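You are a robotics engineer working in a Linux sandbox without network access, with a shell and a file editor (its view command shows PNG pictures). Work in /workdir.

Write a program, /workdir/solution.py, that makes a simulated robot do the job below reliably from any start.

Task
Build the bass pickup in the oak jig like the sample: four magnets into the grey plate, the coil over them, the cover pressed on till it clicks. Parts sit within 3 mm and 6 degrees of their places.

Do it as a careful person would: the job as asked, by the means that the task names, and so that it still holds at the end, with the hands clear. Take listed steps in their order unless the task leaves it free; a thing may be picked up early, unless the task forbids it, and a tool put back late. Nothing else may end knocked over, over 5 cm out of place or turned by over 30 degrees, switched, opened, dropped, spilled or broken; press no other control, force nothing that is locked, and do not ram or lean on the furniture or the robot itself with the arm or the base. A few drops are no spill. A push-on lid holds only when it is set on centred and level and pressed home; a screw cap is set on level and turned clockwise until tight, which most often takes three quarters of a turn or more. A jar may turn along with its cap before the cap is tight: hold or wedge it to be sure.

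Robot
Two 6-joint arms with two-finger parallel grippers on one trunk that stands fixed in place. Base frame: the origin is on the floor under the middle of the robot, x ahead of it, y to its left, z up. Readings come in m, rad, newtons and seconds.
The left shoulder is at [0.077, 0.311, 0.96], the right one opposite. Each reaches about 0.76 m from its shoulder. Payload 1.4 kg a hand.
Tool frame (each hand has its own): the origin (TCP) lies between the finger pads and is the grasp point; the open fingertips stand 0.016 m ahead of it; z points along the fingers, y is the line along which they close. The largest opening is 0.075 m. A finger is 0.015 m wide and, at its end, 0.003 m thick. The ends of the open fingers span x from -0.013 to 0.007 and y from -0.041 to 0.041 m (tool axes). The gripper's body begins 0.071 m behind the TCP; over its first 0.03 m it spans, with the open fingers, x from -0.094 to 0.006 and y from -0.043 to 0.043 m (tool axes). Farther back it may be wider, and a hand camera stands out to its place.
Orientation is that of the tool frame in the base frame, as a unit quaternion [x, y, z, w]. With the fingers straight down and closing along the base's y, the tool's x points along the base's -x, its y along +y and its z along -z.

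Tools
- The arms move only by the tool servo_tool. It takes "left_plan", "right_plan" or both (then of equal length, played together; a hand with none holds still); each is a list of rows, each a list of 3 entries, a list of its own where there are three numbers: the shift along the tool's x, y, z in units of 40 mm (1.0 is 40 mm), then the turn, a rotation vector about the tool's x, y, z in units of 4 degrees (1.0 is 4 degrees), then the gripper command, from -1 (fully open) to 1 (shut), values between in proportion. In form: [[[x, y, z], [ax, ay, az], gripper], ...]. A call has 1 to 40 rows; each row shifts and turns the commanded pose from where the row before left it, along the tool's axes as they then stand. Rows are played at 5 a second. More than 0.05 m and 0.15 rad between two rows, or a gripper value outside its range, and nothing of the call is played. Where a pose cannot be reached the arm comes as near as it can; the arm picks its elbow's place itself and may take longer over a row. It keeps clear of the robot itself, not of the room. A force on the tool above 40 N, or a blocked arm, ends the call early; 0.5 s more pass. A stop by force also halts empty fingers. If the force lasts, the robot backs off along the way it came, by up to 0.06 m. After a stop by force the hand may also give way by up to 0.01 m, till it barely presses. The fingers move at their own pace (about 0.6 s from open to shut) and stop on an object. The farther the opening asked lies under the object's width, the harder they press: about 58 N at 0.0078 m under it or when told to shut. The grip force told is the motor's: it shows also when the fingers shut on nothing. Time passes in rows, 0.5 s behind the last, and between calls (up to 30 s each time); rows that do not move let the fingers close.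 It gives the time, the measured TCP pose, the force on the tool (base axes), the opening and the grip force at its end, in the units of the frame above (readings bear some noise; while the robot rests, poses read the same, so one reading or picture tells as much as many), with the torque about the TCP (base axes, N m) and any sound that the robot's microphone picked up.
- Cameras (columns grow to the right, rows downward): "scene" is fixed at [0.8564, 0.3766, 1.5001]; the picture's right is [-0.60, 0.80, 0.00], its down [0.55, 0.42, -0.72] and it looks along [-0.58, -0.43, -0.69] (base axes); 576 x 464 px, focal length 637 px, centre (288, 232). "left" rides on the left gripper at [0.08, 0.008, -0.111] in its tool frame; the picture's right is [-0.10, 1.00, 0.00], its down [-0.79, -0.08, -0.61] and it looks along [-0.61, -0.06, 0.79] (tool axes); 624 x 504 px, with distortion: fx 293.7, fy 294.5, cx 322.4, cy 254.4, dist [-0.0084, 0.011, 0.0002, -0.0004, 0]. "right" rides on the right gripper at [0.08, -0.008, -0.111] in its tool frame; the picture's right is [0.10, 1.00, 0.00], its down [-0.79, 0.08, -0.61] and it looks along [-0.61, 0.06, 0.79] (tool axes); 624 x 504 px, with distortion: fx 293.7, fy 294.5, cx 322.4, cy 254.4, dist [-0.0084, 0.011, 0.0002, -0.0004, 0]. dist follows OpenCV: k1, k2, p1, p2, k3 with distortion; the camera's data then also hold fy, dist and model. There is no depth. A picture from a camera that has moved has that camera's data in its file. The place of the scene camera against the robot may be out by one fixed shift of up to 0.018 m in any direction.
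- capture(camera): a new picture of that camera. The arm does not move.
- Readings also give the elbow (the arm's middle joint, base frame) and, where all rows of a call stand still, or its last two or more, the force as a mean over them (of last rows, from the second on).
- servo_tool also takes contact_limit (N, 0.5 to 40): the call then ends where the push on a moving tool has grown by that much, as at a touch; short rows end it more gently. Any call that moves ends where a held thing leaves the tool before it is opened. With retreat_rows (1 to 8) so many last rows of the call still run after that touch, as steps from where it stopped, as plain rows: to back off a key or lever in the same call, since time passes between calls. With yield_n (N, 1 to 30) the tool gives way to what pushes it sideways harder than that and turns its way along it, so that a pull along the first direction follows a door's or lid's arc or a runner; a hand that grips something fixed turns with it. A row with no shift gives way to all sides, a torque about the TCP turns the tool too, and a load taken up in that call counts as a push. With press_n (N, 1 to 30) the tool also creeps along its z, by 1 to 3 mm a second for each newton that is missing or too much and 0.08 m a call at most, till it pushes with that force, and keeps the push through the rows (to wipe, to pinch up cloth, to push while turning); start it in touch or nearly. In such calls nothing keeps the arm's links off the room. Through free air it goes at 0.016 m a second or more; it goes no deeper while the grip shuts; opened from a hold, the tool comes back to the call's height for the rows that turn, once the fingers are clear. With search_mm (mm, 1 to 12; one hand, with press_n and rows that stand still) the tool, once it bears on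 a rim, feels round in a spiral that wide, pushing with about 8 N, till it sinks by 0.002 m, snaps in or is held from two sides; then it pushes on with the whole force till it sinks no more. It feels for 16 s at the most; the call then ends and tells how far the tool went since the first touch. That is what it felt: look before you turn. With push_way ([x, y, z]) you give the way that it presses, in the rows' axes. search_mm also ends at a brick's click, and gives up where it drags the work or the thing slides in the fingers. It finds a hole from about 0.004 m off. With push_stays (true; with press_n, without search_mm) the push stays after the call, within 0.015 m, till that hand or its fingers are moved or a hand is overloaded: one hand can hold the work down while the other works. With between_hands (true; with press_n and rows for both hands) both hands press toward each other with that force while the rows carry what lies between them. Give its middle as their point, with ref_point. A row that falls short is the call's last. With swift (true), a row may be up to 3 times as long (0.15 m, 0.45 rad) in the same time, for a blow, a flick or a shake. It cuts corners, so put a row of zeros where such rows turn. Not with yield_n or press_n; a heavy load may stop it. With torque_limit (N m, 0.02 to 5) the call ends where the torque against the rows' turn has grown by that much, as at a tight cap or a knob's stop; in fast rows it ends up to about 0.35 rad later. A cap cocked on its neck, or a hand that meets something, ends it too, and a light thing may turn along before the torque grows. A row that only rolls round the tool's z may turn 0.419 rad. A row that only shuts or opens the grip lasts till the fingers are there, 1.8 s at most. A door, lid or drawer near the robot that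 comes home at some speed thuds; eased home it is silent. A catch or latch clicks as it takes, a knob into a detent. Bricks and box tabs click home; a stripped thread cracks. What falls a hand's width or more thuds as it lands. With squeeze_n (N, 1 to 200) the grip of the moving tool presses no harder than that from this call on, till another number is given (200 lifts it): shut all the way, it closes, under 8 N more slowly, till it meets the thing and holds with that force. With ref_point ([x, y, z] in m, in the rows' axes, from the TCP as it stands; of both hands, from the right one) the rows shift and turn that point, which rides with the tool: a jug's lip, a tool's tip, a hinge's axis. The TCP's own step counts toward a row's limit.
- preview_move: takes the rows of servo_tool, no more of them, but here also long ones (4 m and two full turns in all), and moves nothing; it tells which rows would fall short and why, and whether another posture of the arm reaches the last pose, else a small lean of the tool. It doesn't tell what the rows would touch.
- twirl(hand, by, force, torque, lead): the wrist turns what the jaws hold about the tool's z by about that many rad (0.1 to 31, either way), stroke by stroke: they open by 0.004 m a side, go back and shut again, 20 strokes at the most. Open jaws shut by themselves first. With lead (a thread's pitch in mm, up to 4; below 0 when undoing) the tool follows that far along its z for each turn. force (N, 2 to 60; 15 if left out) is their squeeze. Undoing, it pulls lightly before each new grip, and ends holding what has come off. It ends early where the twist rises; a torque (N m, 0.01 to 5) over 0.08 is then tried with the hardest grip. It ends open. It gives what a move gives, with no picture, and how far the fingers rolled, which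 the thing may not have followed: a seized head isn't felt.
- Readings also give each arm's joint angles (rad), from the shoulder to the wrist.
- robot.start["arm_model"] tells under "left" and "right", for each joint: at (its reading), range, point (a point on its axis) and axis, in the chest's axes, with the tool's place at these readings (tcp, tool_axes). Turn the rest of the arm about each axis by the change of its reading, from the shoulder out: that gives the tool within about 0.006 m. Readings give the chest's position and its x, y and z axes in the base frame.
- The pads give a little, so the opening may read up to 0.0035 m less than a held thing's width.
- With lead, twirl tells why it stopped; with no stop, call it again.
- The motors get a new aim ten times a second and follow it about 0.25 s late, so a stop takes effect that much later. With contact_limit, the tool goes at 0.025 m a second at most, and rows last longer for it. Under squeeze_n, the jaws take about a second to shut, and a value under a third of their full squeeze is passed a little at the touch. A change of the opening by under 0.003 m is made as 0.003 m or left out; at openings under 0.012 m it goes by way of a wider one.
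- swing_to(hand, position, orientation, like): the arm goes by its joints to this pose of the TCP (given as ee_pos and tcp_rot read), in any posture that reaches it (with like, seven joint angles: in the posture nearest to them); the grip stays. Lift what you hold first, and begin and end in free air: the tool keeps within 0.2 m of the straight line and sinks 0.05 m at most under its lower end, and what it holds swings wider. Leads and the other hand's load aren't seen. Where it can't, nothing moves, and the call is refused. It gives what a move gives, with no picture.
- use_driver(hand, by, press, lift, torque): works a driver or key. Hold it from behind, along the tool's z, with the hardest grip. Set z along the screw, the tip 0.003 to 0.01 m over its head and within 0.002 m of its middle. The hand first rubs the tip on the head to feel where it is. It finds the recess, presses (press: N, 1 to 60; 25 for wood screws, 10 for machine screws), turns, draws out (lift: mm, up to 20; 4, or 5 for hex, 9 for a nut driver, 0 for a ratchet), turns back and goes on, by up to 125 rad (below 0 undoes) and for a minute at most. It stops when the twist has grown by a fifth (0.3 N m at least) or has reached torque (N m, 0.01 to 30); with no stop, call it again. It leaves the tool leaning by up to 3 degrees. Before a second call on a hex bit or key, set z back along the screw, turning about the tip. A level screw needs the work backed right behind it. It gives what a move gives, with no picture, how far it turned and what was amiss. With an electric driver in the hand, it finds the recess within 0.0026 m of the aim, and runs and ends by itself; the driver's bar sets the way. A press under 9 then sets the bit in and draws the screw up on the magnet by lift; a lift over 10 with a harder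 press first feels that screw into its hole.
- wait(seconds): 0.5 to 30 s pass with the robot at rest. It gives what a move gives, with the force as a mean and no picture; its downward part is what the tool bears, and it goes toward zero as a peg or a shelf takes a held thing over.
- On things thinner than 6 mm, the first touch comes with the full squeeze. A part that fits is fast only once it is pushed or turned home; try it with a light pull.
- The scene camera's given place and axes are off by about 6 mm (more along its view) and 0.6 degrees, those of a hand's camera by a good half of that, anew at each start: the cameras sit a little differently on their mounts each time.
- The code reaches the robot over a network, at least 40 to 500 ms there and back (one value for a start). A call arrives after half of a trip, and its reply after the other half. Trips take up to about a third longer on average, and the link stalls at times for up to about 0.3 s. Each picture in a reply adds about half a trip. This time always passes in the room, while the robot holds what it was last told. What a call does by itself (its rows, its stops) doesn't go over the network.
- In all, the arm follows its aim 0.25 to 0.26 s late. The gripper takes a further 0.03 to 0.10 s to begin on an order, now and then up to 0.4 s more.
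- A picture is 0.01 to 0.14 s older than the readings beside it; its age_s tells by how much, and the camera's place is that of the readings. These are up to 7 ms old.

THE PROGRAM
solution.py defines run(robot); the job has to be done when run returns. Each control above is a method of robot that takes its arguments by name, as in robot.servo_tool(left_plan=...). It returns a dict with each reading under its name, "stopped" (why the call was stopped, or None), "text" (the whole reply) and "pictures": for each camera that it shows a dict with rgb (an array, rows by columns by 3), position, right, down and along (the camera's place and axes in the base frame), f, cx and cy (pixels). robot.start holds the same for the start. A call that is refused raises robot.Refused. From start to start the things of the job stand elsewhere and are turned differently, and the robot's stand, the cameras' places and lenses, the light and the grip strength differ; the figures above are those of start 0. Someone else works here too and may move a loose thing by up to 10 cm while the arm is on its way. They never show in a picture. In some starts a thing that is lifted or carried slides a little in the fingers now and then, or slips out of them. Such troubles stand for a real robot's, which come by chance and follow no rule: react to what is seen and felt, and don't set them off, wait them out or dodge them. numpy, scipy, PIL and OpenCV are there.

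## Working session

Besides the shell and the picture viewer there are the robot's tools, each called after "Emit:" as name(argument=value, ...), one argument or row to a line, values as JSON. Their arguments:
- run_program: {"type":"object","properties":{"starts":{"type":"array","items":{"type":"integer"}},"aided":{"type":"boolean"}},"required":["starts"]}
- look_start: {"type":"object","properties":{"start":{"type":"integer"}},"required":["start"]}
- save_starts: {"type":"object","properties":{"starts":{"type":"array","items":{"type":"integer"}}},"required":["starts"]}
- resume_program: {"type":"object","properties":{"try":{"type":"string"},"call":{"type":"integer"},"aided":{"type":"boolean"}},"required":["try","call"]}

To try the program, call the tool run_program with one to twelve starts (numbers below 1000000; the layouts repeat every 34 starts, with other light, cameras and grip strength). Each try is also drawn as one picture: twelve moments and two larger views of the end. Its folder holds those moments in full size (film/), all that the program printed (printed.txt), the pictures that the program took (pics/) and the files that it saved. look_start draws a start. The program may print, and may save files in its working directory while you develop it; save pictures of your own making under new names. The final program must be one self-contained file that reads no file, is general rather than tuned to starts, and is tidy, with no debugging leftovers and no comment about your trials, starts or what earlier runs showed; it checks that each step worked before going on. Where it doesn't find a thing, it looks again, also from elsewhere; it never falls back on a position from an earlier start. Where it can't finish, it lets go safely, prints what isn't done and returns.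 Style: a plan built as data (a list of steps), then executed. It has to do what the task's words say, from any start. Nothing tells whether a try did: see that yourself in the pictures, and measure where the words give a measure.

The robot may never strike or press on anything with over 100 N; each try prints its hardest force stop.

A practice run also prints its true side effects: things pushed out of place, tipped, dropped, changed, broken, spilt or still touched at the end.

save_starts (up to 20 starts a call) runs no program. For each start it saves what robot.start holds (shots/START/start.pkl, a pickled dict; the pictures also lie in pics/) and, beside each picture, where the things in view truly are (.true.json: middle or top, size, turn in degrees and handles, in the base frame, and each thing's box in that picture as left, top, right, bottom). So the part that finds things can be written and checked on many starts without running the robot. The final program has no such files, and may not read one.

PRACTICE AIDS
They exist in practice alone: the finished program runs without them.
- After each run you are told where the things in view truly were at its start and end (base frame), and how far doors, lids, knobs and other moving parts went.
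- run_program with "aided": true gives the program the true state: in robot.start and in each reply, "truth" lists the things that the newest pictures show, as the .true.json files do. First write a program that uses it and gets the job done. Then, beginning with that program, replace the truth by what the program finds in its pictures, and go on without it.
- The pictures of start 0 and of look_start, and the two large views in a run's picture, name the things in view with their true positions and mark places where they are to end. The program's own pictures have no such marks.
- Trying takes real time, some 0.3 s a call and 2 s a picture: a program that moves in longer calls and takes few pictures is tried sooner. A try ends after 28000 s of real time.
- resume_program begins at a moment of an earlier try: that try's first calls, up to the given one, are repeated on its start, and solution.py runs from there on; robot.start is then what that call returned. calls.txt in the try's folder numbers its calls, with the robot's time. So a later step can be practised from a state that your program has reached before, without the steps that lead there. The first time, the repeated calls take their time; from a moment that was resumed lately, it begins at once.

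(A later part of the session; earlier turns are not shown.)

```bash
cd /workdir; ls; wc -l src/*.py devtail.py; cat mk.sh; cat src/a_geom.py
```

```text
__pycache__
cal1.pkl
cal1.py
cal2.pkl
cal2.py
cal3.py
cal4.py
devlib.py
devtail.py
ed.py
exp2.py
exp3.py
exp4.py
exp5.py
fing.pkl
fing1.py
kin.py
mk.sh
pics
rep.py
replay.py
rp
runs
sheet.py
shots
shots.py
solution.py
src
start0
t1.py
t2.py
t3.py
t4.py
t5.py
t6.py
t7.py
t8.py
t9.py
truth.py
view
vis0.py
x1.py
x2.py
x3.py
x4.py
  146 src/a_geom.py
  245 src/b_vision.py
  142 src/c_world.py
  158 src/d_arm.py
  131 src/e_bench.py
  431 src/f_job.py
   37 devtail.py
 1290 total
cd /workdir; cat src/[a-g]_*.py "$@" devtail.py > solution.py; python3 -m py_compile solution.py
"""Builds the bass pickup in its jig: four magnets into the plate, the coil over them, the cover on top.

The arms read their own pose only roughly, so every picture of a hand camera is used twice: to place
the parts and to refine a model of that arm's errors.  Lengths are in metres, angles in radians, poses
are 4 x 4 matrices, and small motions are (turn, shift) six-vectors.
"""
import itertools
from dataclasses import dataclass, replace

import cv2
import numpy as np
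from scipy.spatial.transform import Rotation

MM = 0.001
DEG = np.pi / 180
HANDS = ("right", "left")
TABLE = 0.800               # height of the bench top
PLATE = TABLE + 21 * MM     # height of the grey plate's face
PITCH = 19 * MM             # from hole to hole
HOLES = (np.arange(4) - 1.5) * PITCH
HOLE_DEPTH = 5 * MM
WIDE = 75 * MM              # largest opening of the fingers


class Trouble(Exception):
    """A step did not work out."""


# ---------------------------------------------------------------- geometry

def pose(shift=(0, 0, 0), turn=(0, 0, 0)):
    shift, turn = np.broadcast_arrays(np.asarray(shift, float), np.asarray(turn, float))
    out = np.zeros(shift.shape[:-1] + (4, 4))
    out[..., :3, :3] = Rotation.from_rotvec(turn.reshape(-1, 3).copy()).as_matrix().reshape(turn.shape + (3,))
    out[..., :3, 3] = shift
    out[..., 3, 3] = 1
    return out


def motion(six):
    return pose(six[..., 3:], six[..., :3])


def as_six(frame):
    turn = Rotation.from_matrix(frame[..., :3, :3].reshape(-1, 3, 3)).as_rotvec()
    return np.concatenate([turn.reshape(frame.shape[:-2] + (3,)), frame[..., :3, 3]], -1)


def inverse(frame):
    return np.linalg.inv(frame)


def apply(frame, points):
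    return points @ np.swapaxes(frame[..., :3, :3], -1, -2) + frame[..., None, :3, 3]


def skew(vector):
    return np.cross(np.eye(3), vector[..., None, :])


def adjoint(frame):
    """Carries a small motion from the axes of a frame into those of its parent."""
    out = np.zeros(frame.shape[:-2] + (6, 6))
    out[..., :3, :3] = out[..., 3:, 3:] = frame[..., :3, :3]
    out[..., 3:, :3] = skew(frame[..., :3, 3]) @ frame[..., :3, :3]
    return out


def level(place, yaw=0.0):
    return pose(place, np.multiply.outer(yaw, (0, 0, 1)))


def raised(frame, height):
    return pose(np.multiply.outer(height, (0, 0, 1))) @ frame


def yaw_of(frame):
    return np.arctan2(frame[..., 1, 0], frame[..., 0, 0])


def pointing_down(lean=0.0, tilt=0.0):
    """Tool axes over a level thing: leaning about the closing line (camera on top), tilted across it."""
    return (pose(turn=np.multiply.outer(tilt, (1, 0, 0))) @ np.diag([-1.0, 1, -1, 1])
            @ pose(turn=np.multiply.outer(lean, (0, 1, 0))))


def between(start, end, share):
    return start @ motion(np.multiply.outer(share, as_six(inverse(start) @ end)))


class Chain:
    """The nominal kinematics of one arm."""

    USED = [0, 1, 3, 4, 5, 6]

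    def __init__(self, model, origin):
        self.zero = np.array(model["at"])[self.USED]
        self.low, self.high = np.array(model["range"])[self.USED].T
        axes = np.array(model["axis"])[self.USED]
        axes /= np.linalg.norm(axes, axis=1, keepdims=True)
        self.points = np.array(model["point"])[self.USED] + origin
        self.screws = np.c_[axes, np.cross(self.points, axes)]
        self.spins = np.zeros((6, 4, 4))
        self.spins[:, :3, :3], self.spins[:, :3, 3] = skew(axes), self.screws[:, 3:]
        self.tool = pose(np.array(model["tcp"]) + origin,
                         Rotation.from_matrix(np.array(model["tool_axes"]).T).as_rotvec())

    def links(self, joints):
        """How each link has moved from where the model gives it."""
        angle = (joints - self.zero)[..., None, None]
        own = np.eye(4) + np.sin(angle) * self.spins + (1 - np.cos(angle)) * (self.spins @ self.spins)
        return np.stack(list(itertools.accumulate(np.moveaxis(own, -3, 0), np.matmul)), -3)

    def forward(self, joints):
        return self.links(joints)[..., -1, :, :] @ self.tool

    def jacobian(self, joints):
        """The tool's pose, and its motion in its own axes for a turn of each joint."""
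        links = self.links(joints)
        tool = links[..., -1, :, :] @ self.tool
        columns = adjoint(inverse(tool)[..., None, :, :] @ links) @ self.screws[..., None]
        return tool, np.swapaxes(columns[..., 0], -1, -2)

    def solve(self, target, joints=None):
        """Joint angles for a pose, elbow up; NaN where it is out of reach."""
        if joints is None:
            wrist = apply(target, np.array([[-0.043, 0, -0.13]]))[..., 0, :2] - self.points[0, :2]
            bearing = np.arctan2(wrist[..., 1], wrist[..., 0])
            roll = (bearing - np.arctan2(-target[..., 0, 1], target[..., 1, 1]) + np.pi) % (2 * np.pi) - np.pi
            joints = np.stack(np.broadcast_arrays(bearing, 0.8, 1.5, 0.9, np.pi / 2, roll), -1)
        for _ in range(25):
            tool, slope = self.jacobian(joints)
            miss = as_six(inverse(tool) @ target)
            if np.abs(miss).max() < 1e-6:
                break
            back = np.swapaxes(slope, -1, -2)
            step = np.linalg.solve(back @ slope + 1e-6 * np.eye(6), back @ miss[..., None])[..., 0]
            joints = joints + step / np.maximum(1, np.abs(step).max(-1, keepdims=True) / 0.4)
        return np.where(np.abs(miss).max(-1, keepdims=True) < 1e-4, joints, np.nan)

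    def room(self, joints):
        """How far the worst joint is from its end; a nearly straight elbow counts as an end."""
        low = np.maximum(self.low, [-9, -9, 0.62, -9, 0.5, -9])
        high = np.minimum(self.high, [9, 9, 9, 9, 2.64, 9])
        return np.nan_to_num(np.minimum(joints - low, high - joints).min(-1), nan=-1.0)
```

```bash
cd /workdir; cat src/b_vision.py src/c_world.py
```

```text
# ---------------------------------------------------------------- shapes and pictures

GREY, BLUE, WARM, TINT = range(4)


@dataclass
class Edge:
    """A line of points where one of these colour channels steps; sign is that of the step along the normals, 0 for either."""
    points: np.ndarray
    normals: np.ndarray
    channels: list
    sign: int
    slant: tuple = (-99, 99)    # it shows to rays that cross it outward by so much for each unit that they fall


def rounded(length, width, radius, z=0.0, x=0.0, step=3 * MM):
    """Points and outward normals round a level rectangle with round corners."""
    points, normals = [], []
    half = np.array([length, width]) / 2 - radius
    for quarter, corner in enumerate(half * [[1, 1], [-1, 1], [-1, -1], [1, -1]]):
        count = max(4, int(2 * radius / step)) if radius > 3.5 * MM else 0
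        for angle in (quarter + (np.arange(count) + 0.5) / max(count, 1)) * np.pi / 2:
            normals.append([np.cos(angle), np.sin(angle)])
            points.append(corner)
        normal = np.array([-np.sin(quarter * np.pi / 2), np.cos(quarter * np.pi / 2)])
        side = 2 * half[quarter % 2]
        count = int(side / step)
        for run in (np.arange(count) + 0.5) / max(count, 1) * side:
            normals.append(normal)
            points.append(corner + run * np.array([-normal[1], normal[0]]))
    normals = np.pad(normals, ((0, 0), (0, 1)))
    return np.pad(points, ((0, 0), (0, 1))) + radius * normals + [x, 0, z], normals


def circles(diameter, places=(0,), heights=(0,), step=3 * MM):
    rings = [rounded(diameter, diameter, diameter / 2, z, x, step) for x in places for z in heights]
    return np.vstack([ring[0] for ring in rings]), np.vstack([ring[1] for ring in rings])


class Shape:
    """A kind of thing.  Its frame lies in the middle of its top, x along its length, z up."""

    def __init__(self, name, size, corner, edges):
        self.name, self.size, self.corner = name, np.array(size), corner
        self.round = size[0] == size[1]
        counts = [len(edge.points) for edge in edges]
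        self.points = np.vstack([edge.points for edge in edges])
        self.normals = np.vstack([edge.normals for edge in edges])
        self.edges = edges
        self.line = np.repeat(range(len(edges)), counts)
        self.sign = np.repeat([edge.sign for edge in edges], counts)
        self.uses = np.repeat([np.isin(range(4), edge.channels) for edge in edges], counts, axis=0)
        self.slant = np.repeat([edge.slant for edge in edges], counts, axis=0).T
        self.shell = np.vstack([rounded(size[0], size[1], corner, z)[0] for z in (0, -size[2])])


JIG = Shape("jig", (130 * MM, 56 * MM, 21 * MM), 3 * MM, [
    Edge(*circles(10.2 * MM, HOLES), [GREY], 1),
    Edge(*rounded(96 * MM, 34 * MM, 3 * MM), [BLUE], -1),
    Edge(*rounded(130 * MM, 56 * MM, 3 * MM, -7.3 * MM, step=4 * MM), [WARM], -1, (0, 0.9)),
    Edge(*rounded(130 * MM, 56 * MM, 3 * MM, -20.5 * MM, step=4 * MM), [WARM], -1, (-99, 0))])
SAMPLE = Shape("sample", (98 * MM, 38 * MM, 29 * MM), 3 * MM, [
    Edge(*circles(9.2 * MM, HOLES), [GREY], -1)])
MAGNET = Shape("magnet", (9.5 * MM, 9.5 * MM, 21 * MM), 4.75 * MM, [
    Edge(*circles(9.3 * MM, heights=[-0.7 * MM], step=1.5 * MM), [GREY, TINT], -1)])
COIL = Shape("coil", (85 * MM, 25 * MM, 12 * MM), 10 * MM, [
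    Edge(*rounded(85 * MM, 25 * MM, 10 * MM), [BLUE], -1),
    Edge(*rounded(68 * MM, 11 * MM, 4 * MM), [BLUE], 1)])
COVER = Shape("cover", (92 * MM, 31 * MM, 15.5 * MM), 4 * MM, [
    Edge(*circles(10.4 * MM, HOLES), [GREY], 1),
    Edge(*rounded(92 * MM, 31 * MM, 4 * MM, step=5 * MM), [GREY], 0, (0, 99)),
    Edge(*rounded(92 * MM, 31 * MM, 4 * MM, -15.5 * MM, step=5 * MM), [GREY], 0, (-99, 0))])

# Corners of one finger in the tool frame with the hand shut, and the lines that its camera sees of it.
FINGER = np.array([[6.15, 2.65, 15.86], [6.41, 7.43, -11.91], [6.85, 26.95, -59.9],
                   [4.81, 0.22, 16.39], [-8.83, -0.31, 11.37], [-44.02, 1.76, -28.8]]) * MM
FINGER_LINES = ((0, 1, 8), (1, 2, 16), (3, 0, 2), (4, 3, 3), (5, 4, 16))
FINGER_ROOT = np.array([[7, 0, -66], [7, 38, -66], [-60, 0, -60], [-60, 30, -60]]) * MM
PALM_ROW = 365              # below this row a hand camera sees only its own gripper


def fingers(opening):
    """The outline of both fingers as the camera on that hand sees it."""
    points, normals = [], []
    for side, (a, b, count) in itertools.product((1, -1), FINGER_LINES):
        start, end = (FINGER[[a, b]] + [0, opening / 2, 0]) * [1, side, 1]
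        share = np.linspace(0.12, 0.88, count) if count > 2 else np.array([0.4, 0.6])
        normal = side * np.cross(end - start, start - [0.08, 0, -0.111])
        points.append(start + np.outer(share, end - start))
        normals.append(np.tile(normal / np.linalg.norm(normal), (count, 1)))
    return Shape("fingers", (WIDE, WIDE / 2, WIDE), 0, [Edge(np.vstack(points), np.vstack(normals), [BLUE], 1)])


@dataclass
class Sighting:
    """A shape fitted in a picture.  Moving it by a small motion m misfits by slope @ m + misfit."""
    pose: np.ndarray        # in the camera's frame
    slope: np.ndarray
    misfit: np.ndarray
    seen: float             # share of the outline that was in view
    found: float            # share of that which showed where it should


class Picture:
    """One camera picture with its lens.  All points are given in the camera's frame."""

    def __init__(self, data):
        self.rgb = data["rgb"]
        red, green, blue = cv2.split(self.rgb.astype(np.float32))
        self.channels = np.dstack([(red + green + blue) / 3, blue, red - blue, 100 * (red + 20) / (blue + 20)])
        self.focal = np.array([data["f"], data.get("fy", data["f"])])
        self.centre = np.array([data["cx"], data["cy"]])
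        self.bend = np.array(data.get("dist", np.zeros(5)))
        axes = np.array([data["right"], data["down"], data["along"]]).T
        self.told = pose(data["position"], Rotation.from_matrix(axes).as_rotvec())
        self.blocked = np.zeros(self.rgb.shape[:2], np.uint8)

    def project(self, points):
        depth = np.maximum(points[..., 2], 0.01)
        x, y = points[..., 0] / depth, points[..., 1] / depth
        k1, k2, p1, p2, k3 = self.bend
        r2 = np.minimum(x * x + y * y, 4)
        gain = 1 + r2 * (k1 + r2 * (k2 + r2 * k3))
        return np.stack([x * gain + 2 * p1 * x * y + p2 * (r2 + 2 * x * x),
                         y * gain + 2 * p2 * x * y + p1 * (r2 + 2 * y * y)], -1) * self.focal + self.centre

    @staticmethod
    def sample(image, pixels, outside=0, blend=cv2.INTER_LINEAR):
        flat = pixels.reshape(-1, pixels.shape[-2], 2).astype(np.float32)
        return cv2.remap(image, flat, None, blend, borderValue=outside).reshape(pixels.shape[:-1] + image.shape[2:])

    def hidden(self, solids, margin=2):
        """A mask of what is blocked anyway and of what these convex solids cover."""
        mask = np.zeros_like(self.blocked)
        for solid in solids:
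            cv2.fillConvexPoly(mask, cv2.convexHull(np.round(self.project(solid)).astype(np.int32)), 1)
        mask[:2] = mask[-2:] = mask[:, :2] = mask[:, -2:] = 1
        return self.blocked | cv2.dilate(mask, cv2.getStructuringElement(cv2.MORPH_ELLIPSE, (2 * margin + 1,) * 2))

    def outline(self, shape, frame, mask):
        """Pixels and pixel normals of a shape's edge points, which of them face the camera and which are in view."""
        points = apply(frame, shape.points)
        normals = shape.normals @ frame[:3, :3].T
        along = np.cross(points if shape.name == "fingers" else frame[:3, 2], normals)
        pixels = self.project(points)
        run = self.project(points + 1e-4 * along) - pixels
        across = run[:, ::-1] * [1, -1] / np.maximum(np.linalg.norm(run, axis=1, keepdims=True), 1e-12)
        across *= np.sign(np.sum((self.project(points + 1e-4 * normals) - pixels) * across, 1, keepdims=True))
        slant = np.sum(points * normals, 1) / np.maximum(np.abs(points @ frame[:3, 2]), 0.01)
        facing = (slant > shape.slant[0]) & (slant < shape.slant[1])
        return pixels, across, facing, facing & (self.sample(mask, pixels, 1, cv2.INTER_NEAREST) == 0)

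    def steps(self, shape, pixels, across, reach, either):
        """How far along each normal the expected step lies, and its height."""
        run = np.arange(-reach - 1.5, reach + 1.51, 0.5)
        strip = (pixels[:, None] + run[:, None] * across[:, None]
                 + np.multiply.outer([-1, 0, 1], across[:, None, ::-1] * [1, -1]))
        profile = self.sample(self.channels, strip, 0, cv2.INTER_CUBIC).mean(0)
        rise = (profile[:, 4:] + profile[:, 3:-1] - profile[:, 1:-3] - profile[:, :-4]) / 3
        sign = shape.sign[:, None, None]
        rise = np.where(either | (sign == 0), np.abs(rise), sign * rise)
        rise = np.where(shape.uses[:, None], rise, -np.inf).max(-1)
        peak = (rise[:, 1:-1] >= rise[:, :-2]) & (rise[:, 1:-1] >= rise[:, 2:])
        best = (rise[:, 1:-1] * peak * np.exp(-0.5 * (run[3:-3] / reach) ** 2)).argmax(1)
        rows = np.arange(len(best))
        before, top, after = (rise[rows, best + i] for i in range(3))
        offset = run[best + 3] + 0.5 * np.clip(0.5 * (before - after) / np.minimum(before - 2 * top + after, -1e-6), -1, 1)
        return offset, top * peak[rows, best]

    def fit(self, shape, frame, doubt, mask, reach=4.0, faint=4.0, either=False):
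        """Fits a shape's outline, starting from a pose that is good to about `doubt` (a six-vector)."""
        lines = np.eye(shape.line.max() + 1)[shape.line]
        nudges = motion(1e-5 * np.eye(6))
        start, widths = frame, np.zeros(lines.shape[1])
        for span in np.geomspace(reach, 1.5, 4):
            pixels, across, facing, visible = self.outline(shape, frame, mask)
            offset, height = self.steps(shape, pixels, across, np.ceil(span), either)
            used = visible & (height > faint)
            if used.sum() < 6:
                return Sighting(start, np.zeros((6, 6)), np.zeros(6), visible.sum() / facing.sum(), 0.0)
            moved = self.project(apply(frame @ nudges, shape.points))
            slope = np.c_[np.sum((moved - pixels) * across, -1).T / 1e-5, lines][used]
            firm = 1 / np.r_[doubt, np.full(len(widths), 0.4)]
            strayed = np.r_[as_six(inverse(start) @ frame), 0 * widths]
            change = np.r_[np.zeros(6), widths]
            for scale in span * np.array([1, 0.5, 0.3, 0.2, 0.2]):
                weight = 1 / np.hypot(1, (slope @ change - offset[used]) / scale) / max(0.45, span / 3)
                change = np.linalg.lstsq(np.vstack([slope * weight[:, None], np.diag(firm)]),
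                                         np.r_[offset[used] * weight, -strayed * firm], rcond=None)[0]
            frame, widths = frame @ motion(change[:6]), change[6:]
        misfit = slope @ change - offset[used]
        system = np.vstack([np.c_[slope[:, 6:], slope[:, :6], misfit] * weight[:, None],
                            np.c_[np.diag(firm[6:]), np.zeros((len(widths), 6)), widths * firm[6:]]])
        reduced = np.linalg.qr(system, mode="r")[len(widths):len(widths) + 6, len(widths):]
        return Sighting(frame, reduced[:, :6], reduced[:, 6], visible.sum() / facing.sum(),
                        np.sum(np.abs(misfit) < 0.6) / visible.sum())

    def bright_disc(self, frame):
        """Whether an evenly bright spot lies here on an evenly darker ground, as a magnet's end does on the bench."""
        rings = np.multiply.outer((1 * MM, 2.5 * MM, 7.5 * MM, 10 * MM), circles(10 * MM)[1])
        inner, outer = np.split(self.sample(self.channels, self.project(apply(frame, rings)))[..., GREY], 2)
        step = np.median(inner) - np.median(outer)
        return step > 0.2 * np.median(outer) and np.percentile(inner, 10) - np.percentile(outer, 90) > 0.65 * step

    def search(self, shape, frame, half, yaws, mask, scales=(1.0,), cell=1.25 * MM):
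        """Slides a shape's top outline over the plane of `frame`; gives (score, pose, scale), best first."""
        pad = int(0.6 * shape.size[0] / cell) + 3
        xs, ys = (np.arange(-n, n + 1) * cell for n in np.round(np.array(half) / cell).astype(int) + pad)
        pixels = self.project(apply(frame, np.stack(np.broadcast_arrays(xs, ys[:, None], 0.0), -1)))
        free = 1 - self.sample(mask, pixels, 1, cv2.INTER_NEAREST).astype(np.float32)
        if not free.any():
            return []
        top = np.flatnonzero((shape.points[:, 2] > -1 * MM) & (shape.sign != 0))
        plan = self.sample(self.channels, pixels)
        bearings = np.arange(16, dtype=np.float32)[:, None, None] * np.float32(np.pi / 8)
        fits = {}
        for channel in np.flatnonzero(shape.uses[top].any(0)):
            flat = cv2.GaussianBlur(np.log(plan[..., channel] + 20), (0, 0), 0.8)
            dx, dy = cv2.Sobel(flat, -1, 1, 0) / 8, cv2.Sobel(flat, -1, 0, 1) / 8
            size = np.hypot(dx, dy)
            cosine = (dx * np.cos(bearings) + dy * np.sin(bearings)) / (size + 1e-6)
            fits[channel] = cosine * cosine * cosine * (size / (size + 0.025) * free)
        slopes = {line: np.max([fits[channel] for channel in shape.edges[line].channels], 0) for line in set(shape.line[top])}
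        best = np.zeros((len(ys) - 2 * pad, len(xs) - 2 * pad), np.float32)
        choice = np.zeros(best.shape, int)
        options = list(itertools.product(yaws, scales))
        for index, (yaw, scale) in enumerate(options):
            turn = level((0, 0, 0), yaw)
            cells = np.round(apply(turn, shape.points[top])[:, :2] * scale / cell).astype(int) + pad
            normals = apply(turn, shape.normals[top]) * shape.sign[top, None]
            ways = np.round(np.arctan2(normals[:, 1], normals[:, 0]) * 8 / np.pi).astype(int) % 16
            total, count = np.zeros_like(best), np.zeros_like(best)
            for (column, row), way, line in zip(cells, ways, shape.line[top]):
                window = np.s_[row:row + best.shape[0], column:column + best.shape[1]]
                total += slopes[line][way][window]
                count += free[window]
            total /= np.maximum(count, 0.7 * len(top))
            choice[total > best] = index
            best = np.maximum(best, total)
        peaks = np.argwhere((best > 0.25) & (best == cv2.dilate(best, np.ones((9, 9)))))
        found = [(best[row, column], frame @ level((xs[column + pad], ys[row + pad], 0), options[choice[row, column]][0]),
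                  options[choice[row, column]][1]) for row, column in peaks]
        return sorted(found, key=lambda entry: -entry[0])


# ---------------------------------------------------------------- what is known of the arms and the parts

class Calibration:
    """How the true pose of one hand follows from its joint readings."""

    # Joint zeros, sag of the three lifting joints, play in the joints, the arm's foot, the tool's seat.
    ZERO, SAG, PLAY, FOOT, SEAT = np.s_[0:6], np.s_[6:9], np.s_[9:15], np.s_[15:21], np.s_[21:27]
    USUAL = np.r_[np.zeros(6), -0.015, -0.06, -0.08, np.array([2.8, 1.1, 0, 0, 1.6, 0]) * 1e-3, np.zeros(12)]
    DOUBT = np.r_[[0.04] * 6, 0.02, 0.035, 0.05, [0.001] * 6, [0.004] * 3, [2 * MM] * 3, [0.005] * 3, [1.5 * MM] * 3]

    def __init__(self, chain, mount):
        self.chain = chain
        self.mount = mount      # the camera in the tool frame
        self.errors = self.USUAL.copy()

    def levers(self, joints):
        """How much the wrist rises for a turn of each lifting joint."""
        tool, slope = self.chain.jacobian(joints)
        moves = adjoint(pose((0.043, 0, 0.13))) @ slope
        return (tool[..., None, 2, :3] @ moves[..., 3:, 1:4])[..., 0, :]

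    def bent(self, joints, pull):
        change = self.errors[self.ZERO] + self.errors[self.PLAY] * pull + 0 * joints
        change[..., 1:4] += self.errors[self.SAG] * self.levers(joints)
        return change

    def foot(self):
        origin = pose(self.chain.points[0])
        return origin @ motion(self.errors[self.FOOT]) @ inverse(origin)

    def tool(self, joints, pull=0.0):
        return self.foot() @ self.chain.forward(joints + self.bent(joints, pull)) @ motion(self.errors[self.SEAT])

    def slope(self, joints, pull):
        """The tool's motion in its own axes for a change of each error."""
        tool, turns = self.chain.jacobian(joints + self.bent(joints, pull))
        return np.concatenate([turns, turns[..., 1:4] * self.levers(joints)[..., None, :], turns * pull[..., None, :],
                               adjoint(inverse(tool) @ pose(self.chain.points[0])), np.eye(6) + 0 * turns], -1)

    def joints(self, tool, near=None, pull=0.0):
        """The readings at which the tool truly has this pose; NaN where it is out of reach."""
        true = self.chain.solve(inverse(self.foot()) @ tool @ inverse(motion(self.errors[self.SEAT])), near)
        known = np.nan_to_num(true)
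        return true - self.bent(known - self.bent(known, pull), pull)


class Thing:
    """Something that rests level on the bench."""

    def __init__(self, shape, frame):
        self.shape = shape
        self.place = np.array([yaw_of(frame), frame[0, 3], frame[1, 3]])
        self.top = frame[2, 3]

    @property
    def pose(self):
        return level((*self.place[1:], self.top), self.place[0])


class View:
    """A picture of a hand camera, the readings at that time, and the things measured in it."""

    def __init__(self, picture, calibration, joints, pull, loose=1.0):
        self.picture, self.calibration, self.joints, self.pull = picture, calibration, joints, pull
        self.stray = np.zeros(6)    # what the calibration does not explain of this one pose
        self.doubt = loose * np.array([0.0015] * 3 + [0.4 * MM] * 3)
        self.sightings = {}

    @property
    def tool(self):
        return self.calibration.tool(self.joints, self.pull) @ motion(self.stray)

    @property
    def camera(self):
        return self.tool @ self.calibration.mount


class World:
    """Adjusts the calibrations and the places of the things to all views at once."""

    FIRST, LATEST = 12, 36      # how many of the first and of the latest views are kept

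    def __init__(self):
        self.views = []
        self.cost = 0.0

    def adjust(self, rounds=3):
        views = [view for view in self.views if view.sightings]
        arms = list(dict.fromkeys(view.calibration for view in views))
        things = list(dict.fromkeys(thing for view in views for thing in view.sightings))
        blocks = ([(arm, arm.errors, arm.USUAL, arm.DOUBT) for arm in arms]
                  + [(thing, thing.place, thing.place.copy(), [0.01 if thing.shape.round else 1, 1, 1]) for thing in things]
                  + [(view, view.stray, 0, view.doubt) for view in views])
        ends = np.cumsum([0] + [len(block[1]) for block in blocks])
        span = {block[0]: np.arange(a, b) for block, a, b in zip(blocks, ends, ends[1:])}
        firm = 1 / np.concatenate([block[3] for block in blocks] or [[]])
        for _ in range(rounds if views else 0):
            strayed = np.concatenate([values - usual for _, values, usual, _ in blocks]) * firm
            matrix, pressure, cost = np.diag(firm ** 2), strayed * firm, strayed @ strayed
            for arm in arms:
                own = [view for view in views if view.calibration is arm]
                joints, pull, stray = (np.array(part) for part in zip(*((v.joints, v.pull, v.stray) for v in own)))
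                tools, slopes = arm.tool(joints, pull) @ motion(stray), arm.slope(joints, pull)
                index, seen, sights = zip(*((i, *entry) for i, v in enumerate(own) for entry in v.sightings.items()))
                places = np.array([(*thing.place, thing.top) for thing in seen])
                in_tool = inverse(tools[list(index)]) @ level(places[:, 1:], places[:, 0])
                misses = as_six(inverse(arm.mount @ np.array([sight.pose for sight in sights])) @ in_tool)
                for i, thing, sight, miss, by_tool, frame in zip(index, seen, sights, misses, -adjoint(inverse(in_tool)),
                                                                 level((0, 0, 0), -places[:, 0])):
                    rows = sight.slope @ np.c_[by_tool @ slopes[i], adjoint(frame)[:, 2:5], by_tool]
                    misfit = sight.slope @ miss + sight.misfit
                    columns = np.r_[span[arm], span[thing], span[own[i]]]
                    matrix[np.ix_(columns, columns)] += rows.T @ rows
                    pressure[columns] += rows.T @ misfit
                    cost += misfit @ misfit
            step = -np.linalg.solve(matrix, pressure)
            self.cost = cost + step @ pressure
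            for owner, values, _, _ in blocks:
                values += step[span[owner]]
            if np.abs(step).max() < 0.002:
                break

    def accept(self, view, thing, sighting, limit=40.0):
        """Takes a sighting in, unless it contradicts the others."""
        if view not in self.views:
            self.views.append(view)
            if len(self.views) > self.FIRST + self.LATEST:
                del self.views[self.FIRST]
                self.adjust()
        before, place = self.cost, thing.place.copy()
        vague = sighting.slope * [0.02, 0.006, 0.002, 0.1 * MM, 0.1 * MM, 0.5 * MM]     # the shapes are not exact
        soften = np.linalg.inv(np.linalg.cholesky(np.eye(6) + vague @ vague.T))
        view.sightings[thing] = replace(sighting, slope=soften @ sighting.slope, misfit=soften @ sighting.misfit)
        self.adjust(5)
        if self.cost < before + limit:
            return True
        del view.sightings[thing]
        view.stray[:], thing.place[:], self.cost = 0, place, before
        self.adjust(5)
        return False
```

```bash
cd /workdir; cat src/d_arm.py src/e_bench.py
```

```text
# ---------------------------------------------------------------- one arm with its camera

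@dataclass
class Load:
    """A part in the fingers."""
    shape: Shape
    seat: np.ndarray            # its pose in the tool frame
    seen: np.ndarray            # its pose as the hand's camera measured it then


class Arm:
    """Moves one arm through true poses, allowing for its calibration and for the friction in its joints."""

    FRICTION = np.array([4, 18, 12, 13, 10, 6]) * 1e-3     # how far a joint trails its command
    STIFFNESS = np.array([80, 80, 80, 10, 10, 10])         # newton metres for each radian that it trails

    def __init__(self, robot, hand):
        self.robot, self.hand = robot, hand
        self.chain = Chain(robot.start["arm_model"][hand], np.array(robot.start["chest position"]))
        self.heard = ""             # the sounds since this was last cleared
        self.take(robot.start)
        told = pose(robot.start[hand + "_ee_pos"], Rotation.from_quat(robot.start[hand + "_tcp_rot"]).as_rotvec())
        self.told_mount = inverse(told) @ Picture(robot.start["pictures"][hand]).told
        self.calibration = Calibration(self.chain, self.told_mount)
        self.aim = self.chain.solve(told, self.joints)      # the joint angles last commanded
        self.lead = np.outer((-0.8, 0.8), self.FRICTION)    # command minus outcome, turning back and forth
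        self.grip = WIDE
        self.way = np.ones(6)       # which way each joint turned in the last descent
        self.finger_sightings = []
        self.load = None

    def take(self, reply):
        self.reply = reply
        self.heard += str(reply.get("heard", ""))
        self.joints = np.array(reply[self.hand + "_joint angles"])[Chain.USED]
        self.opening = reply[self.hand + "_opening"]
        self.stray = np.zeros(6)
        return reply

    @property
    def pull(self):
        return np.clip((self.joints - self.aim) / self.FRICTION * 2, -1, 1)

    @property
    def tool(self):
        return self.calibration.tool(self.joints, self.pull) @ motion(self.stray)

    def row(self, six):
        return [(six[3:] / 0.04).tolist(), (six[:3] / (4 * DEG)).tolist(), float(1 - 2 * self.grip / WIDE)]

    def play(self, path=(), grip=None, rest=0, pace=1.0, **options):
        """Commands these joint angles in turn, then rests for some rows."""
        self.grip = self.grip if grip is None else grip
        stations = [self.aim]
        for goal in path:
            start = stations[-1]
            poses = self.chain.forward(np.linspace(start, goal, 9))
            steps = as_six(inverse(poses[:-1]) @ poses[1:]) * 8
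            size = max(np.linalg.norm(steps[:, :3], axis=1).max() / 0.12, np.linalg.norm(steps[:, 3:], axis=1).max() / 0.035)
            stations += list(np.linspace(start, goal, int(size / pace) + 2)[1:])
        poses = self.chain.forward(np.array(stations + stations[-1:] * rest))
        rows = [self.row(six) for six in as_six(inverse(poses[:-1]) @ poses[1:])]
        for first in range(0, len(rows), 40):
            reply = self.take(self.robot.servo_tool(**{self.hand + "_plan": rows[first:first + 40]}, **options))
            if reply["stopped"] or any("out of reach" in key for key in reply):
                self.relax()
                raise Trouble(f"the {self.hand} arm was stopped on its way")
        self.aim = stations[-1]

    def swing(self, joints):
        """Commands joint angles outright, which also ends any doubt about what was last commanded."""
        target = self.chain.forward(joints)
        self.take(self.robot.swing_to(hand=self.hand, position=target[:3, 3].tolist(),
                                      orientation=Rotation.from_matrix(target[:3, :3]).as_quat().tolist(),
                                      like=np.insert(joints, 2, 0).tolist()))
        self.aim = joints

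    def along(self, tools):
        path = self.calibration.joints(tools)
        if not np.isfinite(path).all():
            raise Trouble(f"the {self.hand} arm cannot reach that far")
        return path

    def leads(self, way):
        return np.where(way > 0, self.lead[1], self.lead[0])

    def descend(self, target, further=0.0, height=20 * MM):
        """Comes straight down onto a pose with every joint already pulling its way, and maybe creeps further."""
        path = self.along(raised(target, np.linspace(height, 0, 5)))
        self.way = np.where(path[-1] >= path[0], 1, -1)
        slack = np.clip(0.012 - np.abs(path[-1] - path[0]), 0.003, 0.006)
        self.play([path[0] + self.leads(-self.way) - self.way * slack], rest=1)
        if further:
            depths = np.r_[0, 0, np.linspace(0, further, int(further / (3 * MM)) + 2)[1:]]
            path = np.vstack([path, self.along(raised(target, -depths))])
        self.play(path + self.leads(self.way), rest=2)

    def learn(self, target, share):
        """Notes by how much the joints have missed the target of the last descent."""
        goal, reached = self.along(np.array([target, self.tool]))
        self.lead[(self.way > 0).astype(int), np.arange(6)] += share * np.clip(goal - reached, -0.03, 0.03)

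    def rise(self, height):
        """Goes straight up by that much, or as far as the arm reaches."""
        path = self.calibration.joints(raised(self.tool, np.linspace(0, height, 6)), self.joints)
        path = path[np.logical_and.accumulate(self.chain.room(path) > np.minimum(-0.1, self.chain.room(self.joints) - 0.01))]
        if len(path) > 1:
            way = np.clip((path[-1] - path[0]) / 0.015, -1, 1)
            self.play(path + np.abs(way) * self.leads(way), rest=1)

    def relax(self):
        """Stops pushing on whatever the hand touches."""
        self.swing(self.joints)

    def press(self, point, force):
        """Pushes straight down with that force at a point of the tool, which has to be in touch already."""
        down = -self.tool[2, :3] * force
        torques = np.r_[np.cross(point, down), down] @ self.chain.jacobian(self.joints)[1]
        goal = np.clip(self.joints + torques / self.STIFFNESS, self.chain.low + 0.01, self.chain.high - 0.01)
        self.play(np.linspace(self.aim, goal, 5)[1:], rest=3)

    def look(self, loose=1.0):
        picture = Picture(self.robot.capture(camera=self.hand)["pictures"][self.hand])
        self.block(picture)
        return View(picture, self.calibration, self.joints, self.pull, loose)

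    def block(self, picture):
        finger = np.vstack([FINGER, FINGER_ROOT]) + [0, self.opening / 2, 0]
        seen = inverse(self.calibration.mount)
        picture.blocked = picture.hidden([apply(seen, finger[part] * [1, side, 1]) for side in (1, -1)
                                          for part in ([0, 1, 3, 4, 5], [1, 2, 5, 6, 7, 8, 9])], 3)
        picture.blocked[PALM_ROW:] = 1

    def find_fingers(self, picture):
        """Refines where the camera sits from the outline of the fingers in its picture."""
        shape, told = fingers(self.opening), inverse(self.told_mount)
        picture.blocked[:] = 0
        mask = picture.hidden([])
        frame = inverse(self.calibration.mount)
        if not self.finger_sightings:
            pixels, across, _, _ = picture.outline(shape, told, mask)
            side, depth = np.arange(-10, 10.1, 0.5) * MM, np.arange(-12, 12.1, 3) * MM
            tries = pose(list(itertools.product(side, side, depth))) @ told
            pixels = picture.project(apply(tries, shape.points))
            shade = np.log(picture.channels[..., BLUE] + 20)
            rise = picture.sample(shade, pixels + 1.5 * across) - picture.sample(shade, pixels - 1.5 * across)
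            frame = tries[np.tanh(rise / 0.2).mean(1).argmax()]
        doubt = np.array([0.005] * 3 + [3 * MM] * 3)
        sighting = picture.fit(shape, frame, doubt, mask, faint=2.5)
        if sighting.found > 0.55:
            self.finger_sightings.append(sighting)
            slopes = [np.diag(1 / doubt)] + [s.slope for s in self.finger_sightings]
            goals = [np.zeros(6)] + [s.slope @ as_six(inverse(told) @ s.pose) - s.misfit for s in self.finger_sightings]
            self.calibration.mount = inverse(told @ motion(np.linalg.lstsq(np.vstack(slopes), np.concatenate(goals), rcond=None)[0]))
        self.block(picture)
        return sighting.found > 0.55


# ---------------------------------------------------------------- room to move

def hand_surface(opening):
    """Points on the fingers, the gripper's body, its camera and the wrist, in the tool frame."""
    points = []
    for z in (16, 12, 8, 3, -3, -9, -15, -22, -29, -36, -43, -50, -57, -64):
        back = np.interp(z, (-64, -29, 8, 16), (-94, -45, -13, -6))
        thick = np.interp(z, (-60, -12, 16), (27, 7.5, 3))
        for x in np.linspace(back, 6.5, 4 if z > -20 else 2):
            points += [(x, side * (opening / 2 / MM + y), z) for side in (1, -1) for y in (0, thick / 2, thick)]
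    points += itertools.product((-94, -45, 6), np.linspace(-43, 43, 11), (-71, -101))
    points += itertools.product((62, 98), (-24, -8, 8, 24), (-95, -130))
    points += itertools.product((-78, -8), (-35, 0, 35), (-130, -170))
    return np.array(points) * MM


class Bench:
    """Knows how near a point is to the things on the bench, and to tall clutter."""

    CELL = 10 * MM
    XS, YS = np.arange(0.2, 0.85, CELL), np.arange(-0.5, 0.5, CELL)
    ZS = TABLE + np.arange(35, 106, 10) * MM
    LOW = TABLE + 13 * MM       # flat clutter is not mapped: only the fingertips go below this

    def __init__(self):
        self.voxels = np.stack(np.meshgrid(self.XS, self.YS, self.ZS, indexing="ij"), -1)
        self.suspect = np.zeros(self.voxels.shape[:3], bool)
        self.empty = np.zeros(self.voxels.shape[:3], bool)
        self.heights = np.full(self.voxels.shape[:2], self.ZS[-3])

    def carve(self, view, mask):
        """Space through which the bare bench top shows is empty."""
        picture = view.picture
        grey, warm = (cv2.blur(picture.channels[..., channel], (3, 3)) for channel in (GREY, WARM))
        clutter = cv2.dilate(((warm > 0.22 * (grey + 20)) | (grey > 225)).astype(np.uint8), np.ones((5, 5)))
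        points = apply(inverse(view.camera), self.voxels.reshape(len(self.XS), -1, 3))
        pixels = picture.project(points)
        seen = (picture.sample(mask, pixels, 1, cv2.INTER_NEAREST) == 0) & (points[..., 2] > 0.05)
        hit = picture.sample(clutter, pixels, 0, cv2.INTER_NEAREST) > 0
        self.suspect |= (seen & hit).reshape(self.empty.shape)
        self.empty |= (seen & ~hit).reshape(self.empty.shape)

    def map(self, things):
        """Tall clutter is what has never shown as empty, from the bench top up, where no known thing stands."""
        layers = np.logical_and.accumulate(self.suspect & ~self.empty, -1).sum(-1)
        for thing in things:
            layers[self.gap(thing, self.voxels[:, :, 0] * [1, 1, 0]) < 10 * MM] = 0
        self.heights = cv2.dilate(np.r_[self.LOW, self.ZS + 5 * MM][layers], np.ones((3, 3)))

    @staticmethod
    def gap(thing, points):
        local = apply(inverse(thing.pose), points)
        beyond = np.abs(local[..., :2]) - (thing.shape.size[:2] / 2 - thing.shape.corner)
        aside = np.linalg.norm(np.maximum(beyond, 0), axis=-1) + np.minimum(beyond.max(-1), 0) - thing.shape.corner
        return np.maximum(aside, local[..., 2])

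    def gaps(self, tools, points, things):
        """For each tool pose, the least distance of these points of the hand to the clutter and to each thing."""
        placed = apply(tools, points)
        rows = np.clip(np.round((placed[..., 0] - self.XS[0]) / self.CELL).astype(int), 0, len(self.XS) - 1)
        columns = np.clip(np.round((placed[..., 1] - self.YS[0]) / self.CELL).astype(int), 0, len(self.YS) - 1)
        ground = self.heights[rows, columns]
        ground[(ground == self.LOW) & (np.linalg.norm(points[:, [0, 2]], axis=1) < 50 * MM)] = TABLE - 5 * MM
        return np.stack([(placed[..., 2] - ground).min(-1)] + [self.gap(thing, placed).min(-1) for thing in things], -1)


# ---------------------------------------------------------------- choosing how to hold a part

@dataclass
class Handling:
    """How one kind of part is held and put in."""
    leans: np.ndarray           # leans of the hand worth trying
    tilts: tuple                # by how much the part may be tilted as it goes in, for the sake of reach
    tips: float                 # height of the fingertips over the part's foot
    plays: tuple                # how much wider than the part the fingers may open
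    entry: float                # height over its seat at which it first has to fit
    accuracy: float             # how near it has to be aimed to go in


HANDLING = {
    MAGNET: Handling(np.arange(-40, 31, 5) * DEG, (0,), 9.5 * MM, (14 * MM, 9 * MM, 6 * MM), HOLE_DEPTH, 0.9 * MM),
    COIL: Handling(np.arange(-40, 36, 5) * DEG, (0, 4, -4, 8, -8), 3 * MM, (14 * MM, 8 * MM), 16 * MM, 0.9 * MM),
    COVER: Handling(np.arange(-40, 36, 5) * DEG, (0, 4, -4, 8, -8), 5 * MM, (14 * MM, 8 * MM), 12 * MM, 0.9 * MM),
}


def grasp(shape, lean):
    """The tool's pose in the frame of a part that it holds."""
    tool = pointing_down(lean) @ pose((0, 0, -11 * MM))
    lowest = apply(tool, np.array([[-6, 0, 16], [6, 0, 16]]) * MM)[..., 2].min(-1)
    return raised(tool, HANDLING[shape].tips - shape.size[2] - lowest)


@dataclass
class Posture:
    """One way for a hand to stand at a part."""
    cost: float
    turn: np.ndarray            # from the part's own frame to the one in which it is held
    opening: float


def postures(arm, bench, things, shape, frame, grasps, tilts=(0,)):
    """For each grasp, the easiest posture in which this arm has the part at that frame."""
    yaws = np.arange(0, 360, 10 if shape.round else 180) * DEG
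    yaw, tilt = (grid.ravel() for grid in np.meshgrid(yaws, np.array(tilts) * DEG))
    turns = level((0, 0, 0), yaw) @ pose(turn=np.outer(tilt, (1, 0, 0)))
    tools = frame @ turns @ grasps[:, None]
    room = np.minimum(*(arm.chain.room(arm.calibration.joints(raised(tools, height))) + allowance
                        for height, allowance in ((0, 0), (28 * MM, 0.03))))
    plays = HANDLING[shape].plays
    costs = np.full(room.shape + (len(plays),), np.inf)
    fine = room > 0.03
    for index, play in enumerate(plays):
        gaps = bench.gaps(tools[fine], hand_surface(shape.size[1] + play), things)
        cramped = 3 * np.sum((1 - np.minimum(gaps / (9 * MM), 1)) ** 2, -1) + 0.4 * index
        costs[fine, index] = np.where(gaps.min(-1) > 1 * MM, cramped, np.inf)
    costs += (3 * (1 - np.minimum(room / 0.3, 1)) ** 2 - 0.2 * np.minimum(room, 0.6) + (tilt / (7 * DEG)) ** 2)[..., None]
    best = [np.unravel_index(cost.argmin(), cost.shape) for cost in costs]
    return [Posture(cost[i, j], turns[i], shape.size[1] + plays[j]) for cost, (i, j) in zip(costs, best)]


@dataclass
class Transfer:
    """One way to take a part from one place to another."""
    cost: float
    arm: Arm
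    grasp: np.ndarray
    take: Posture
    put: Posture
```

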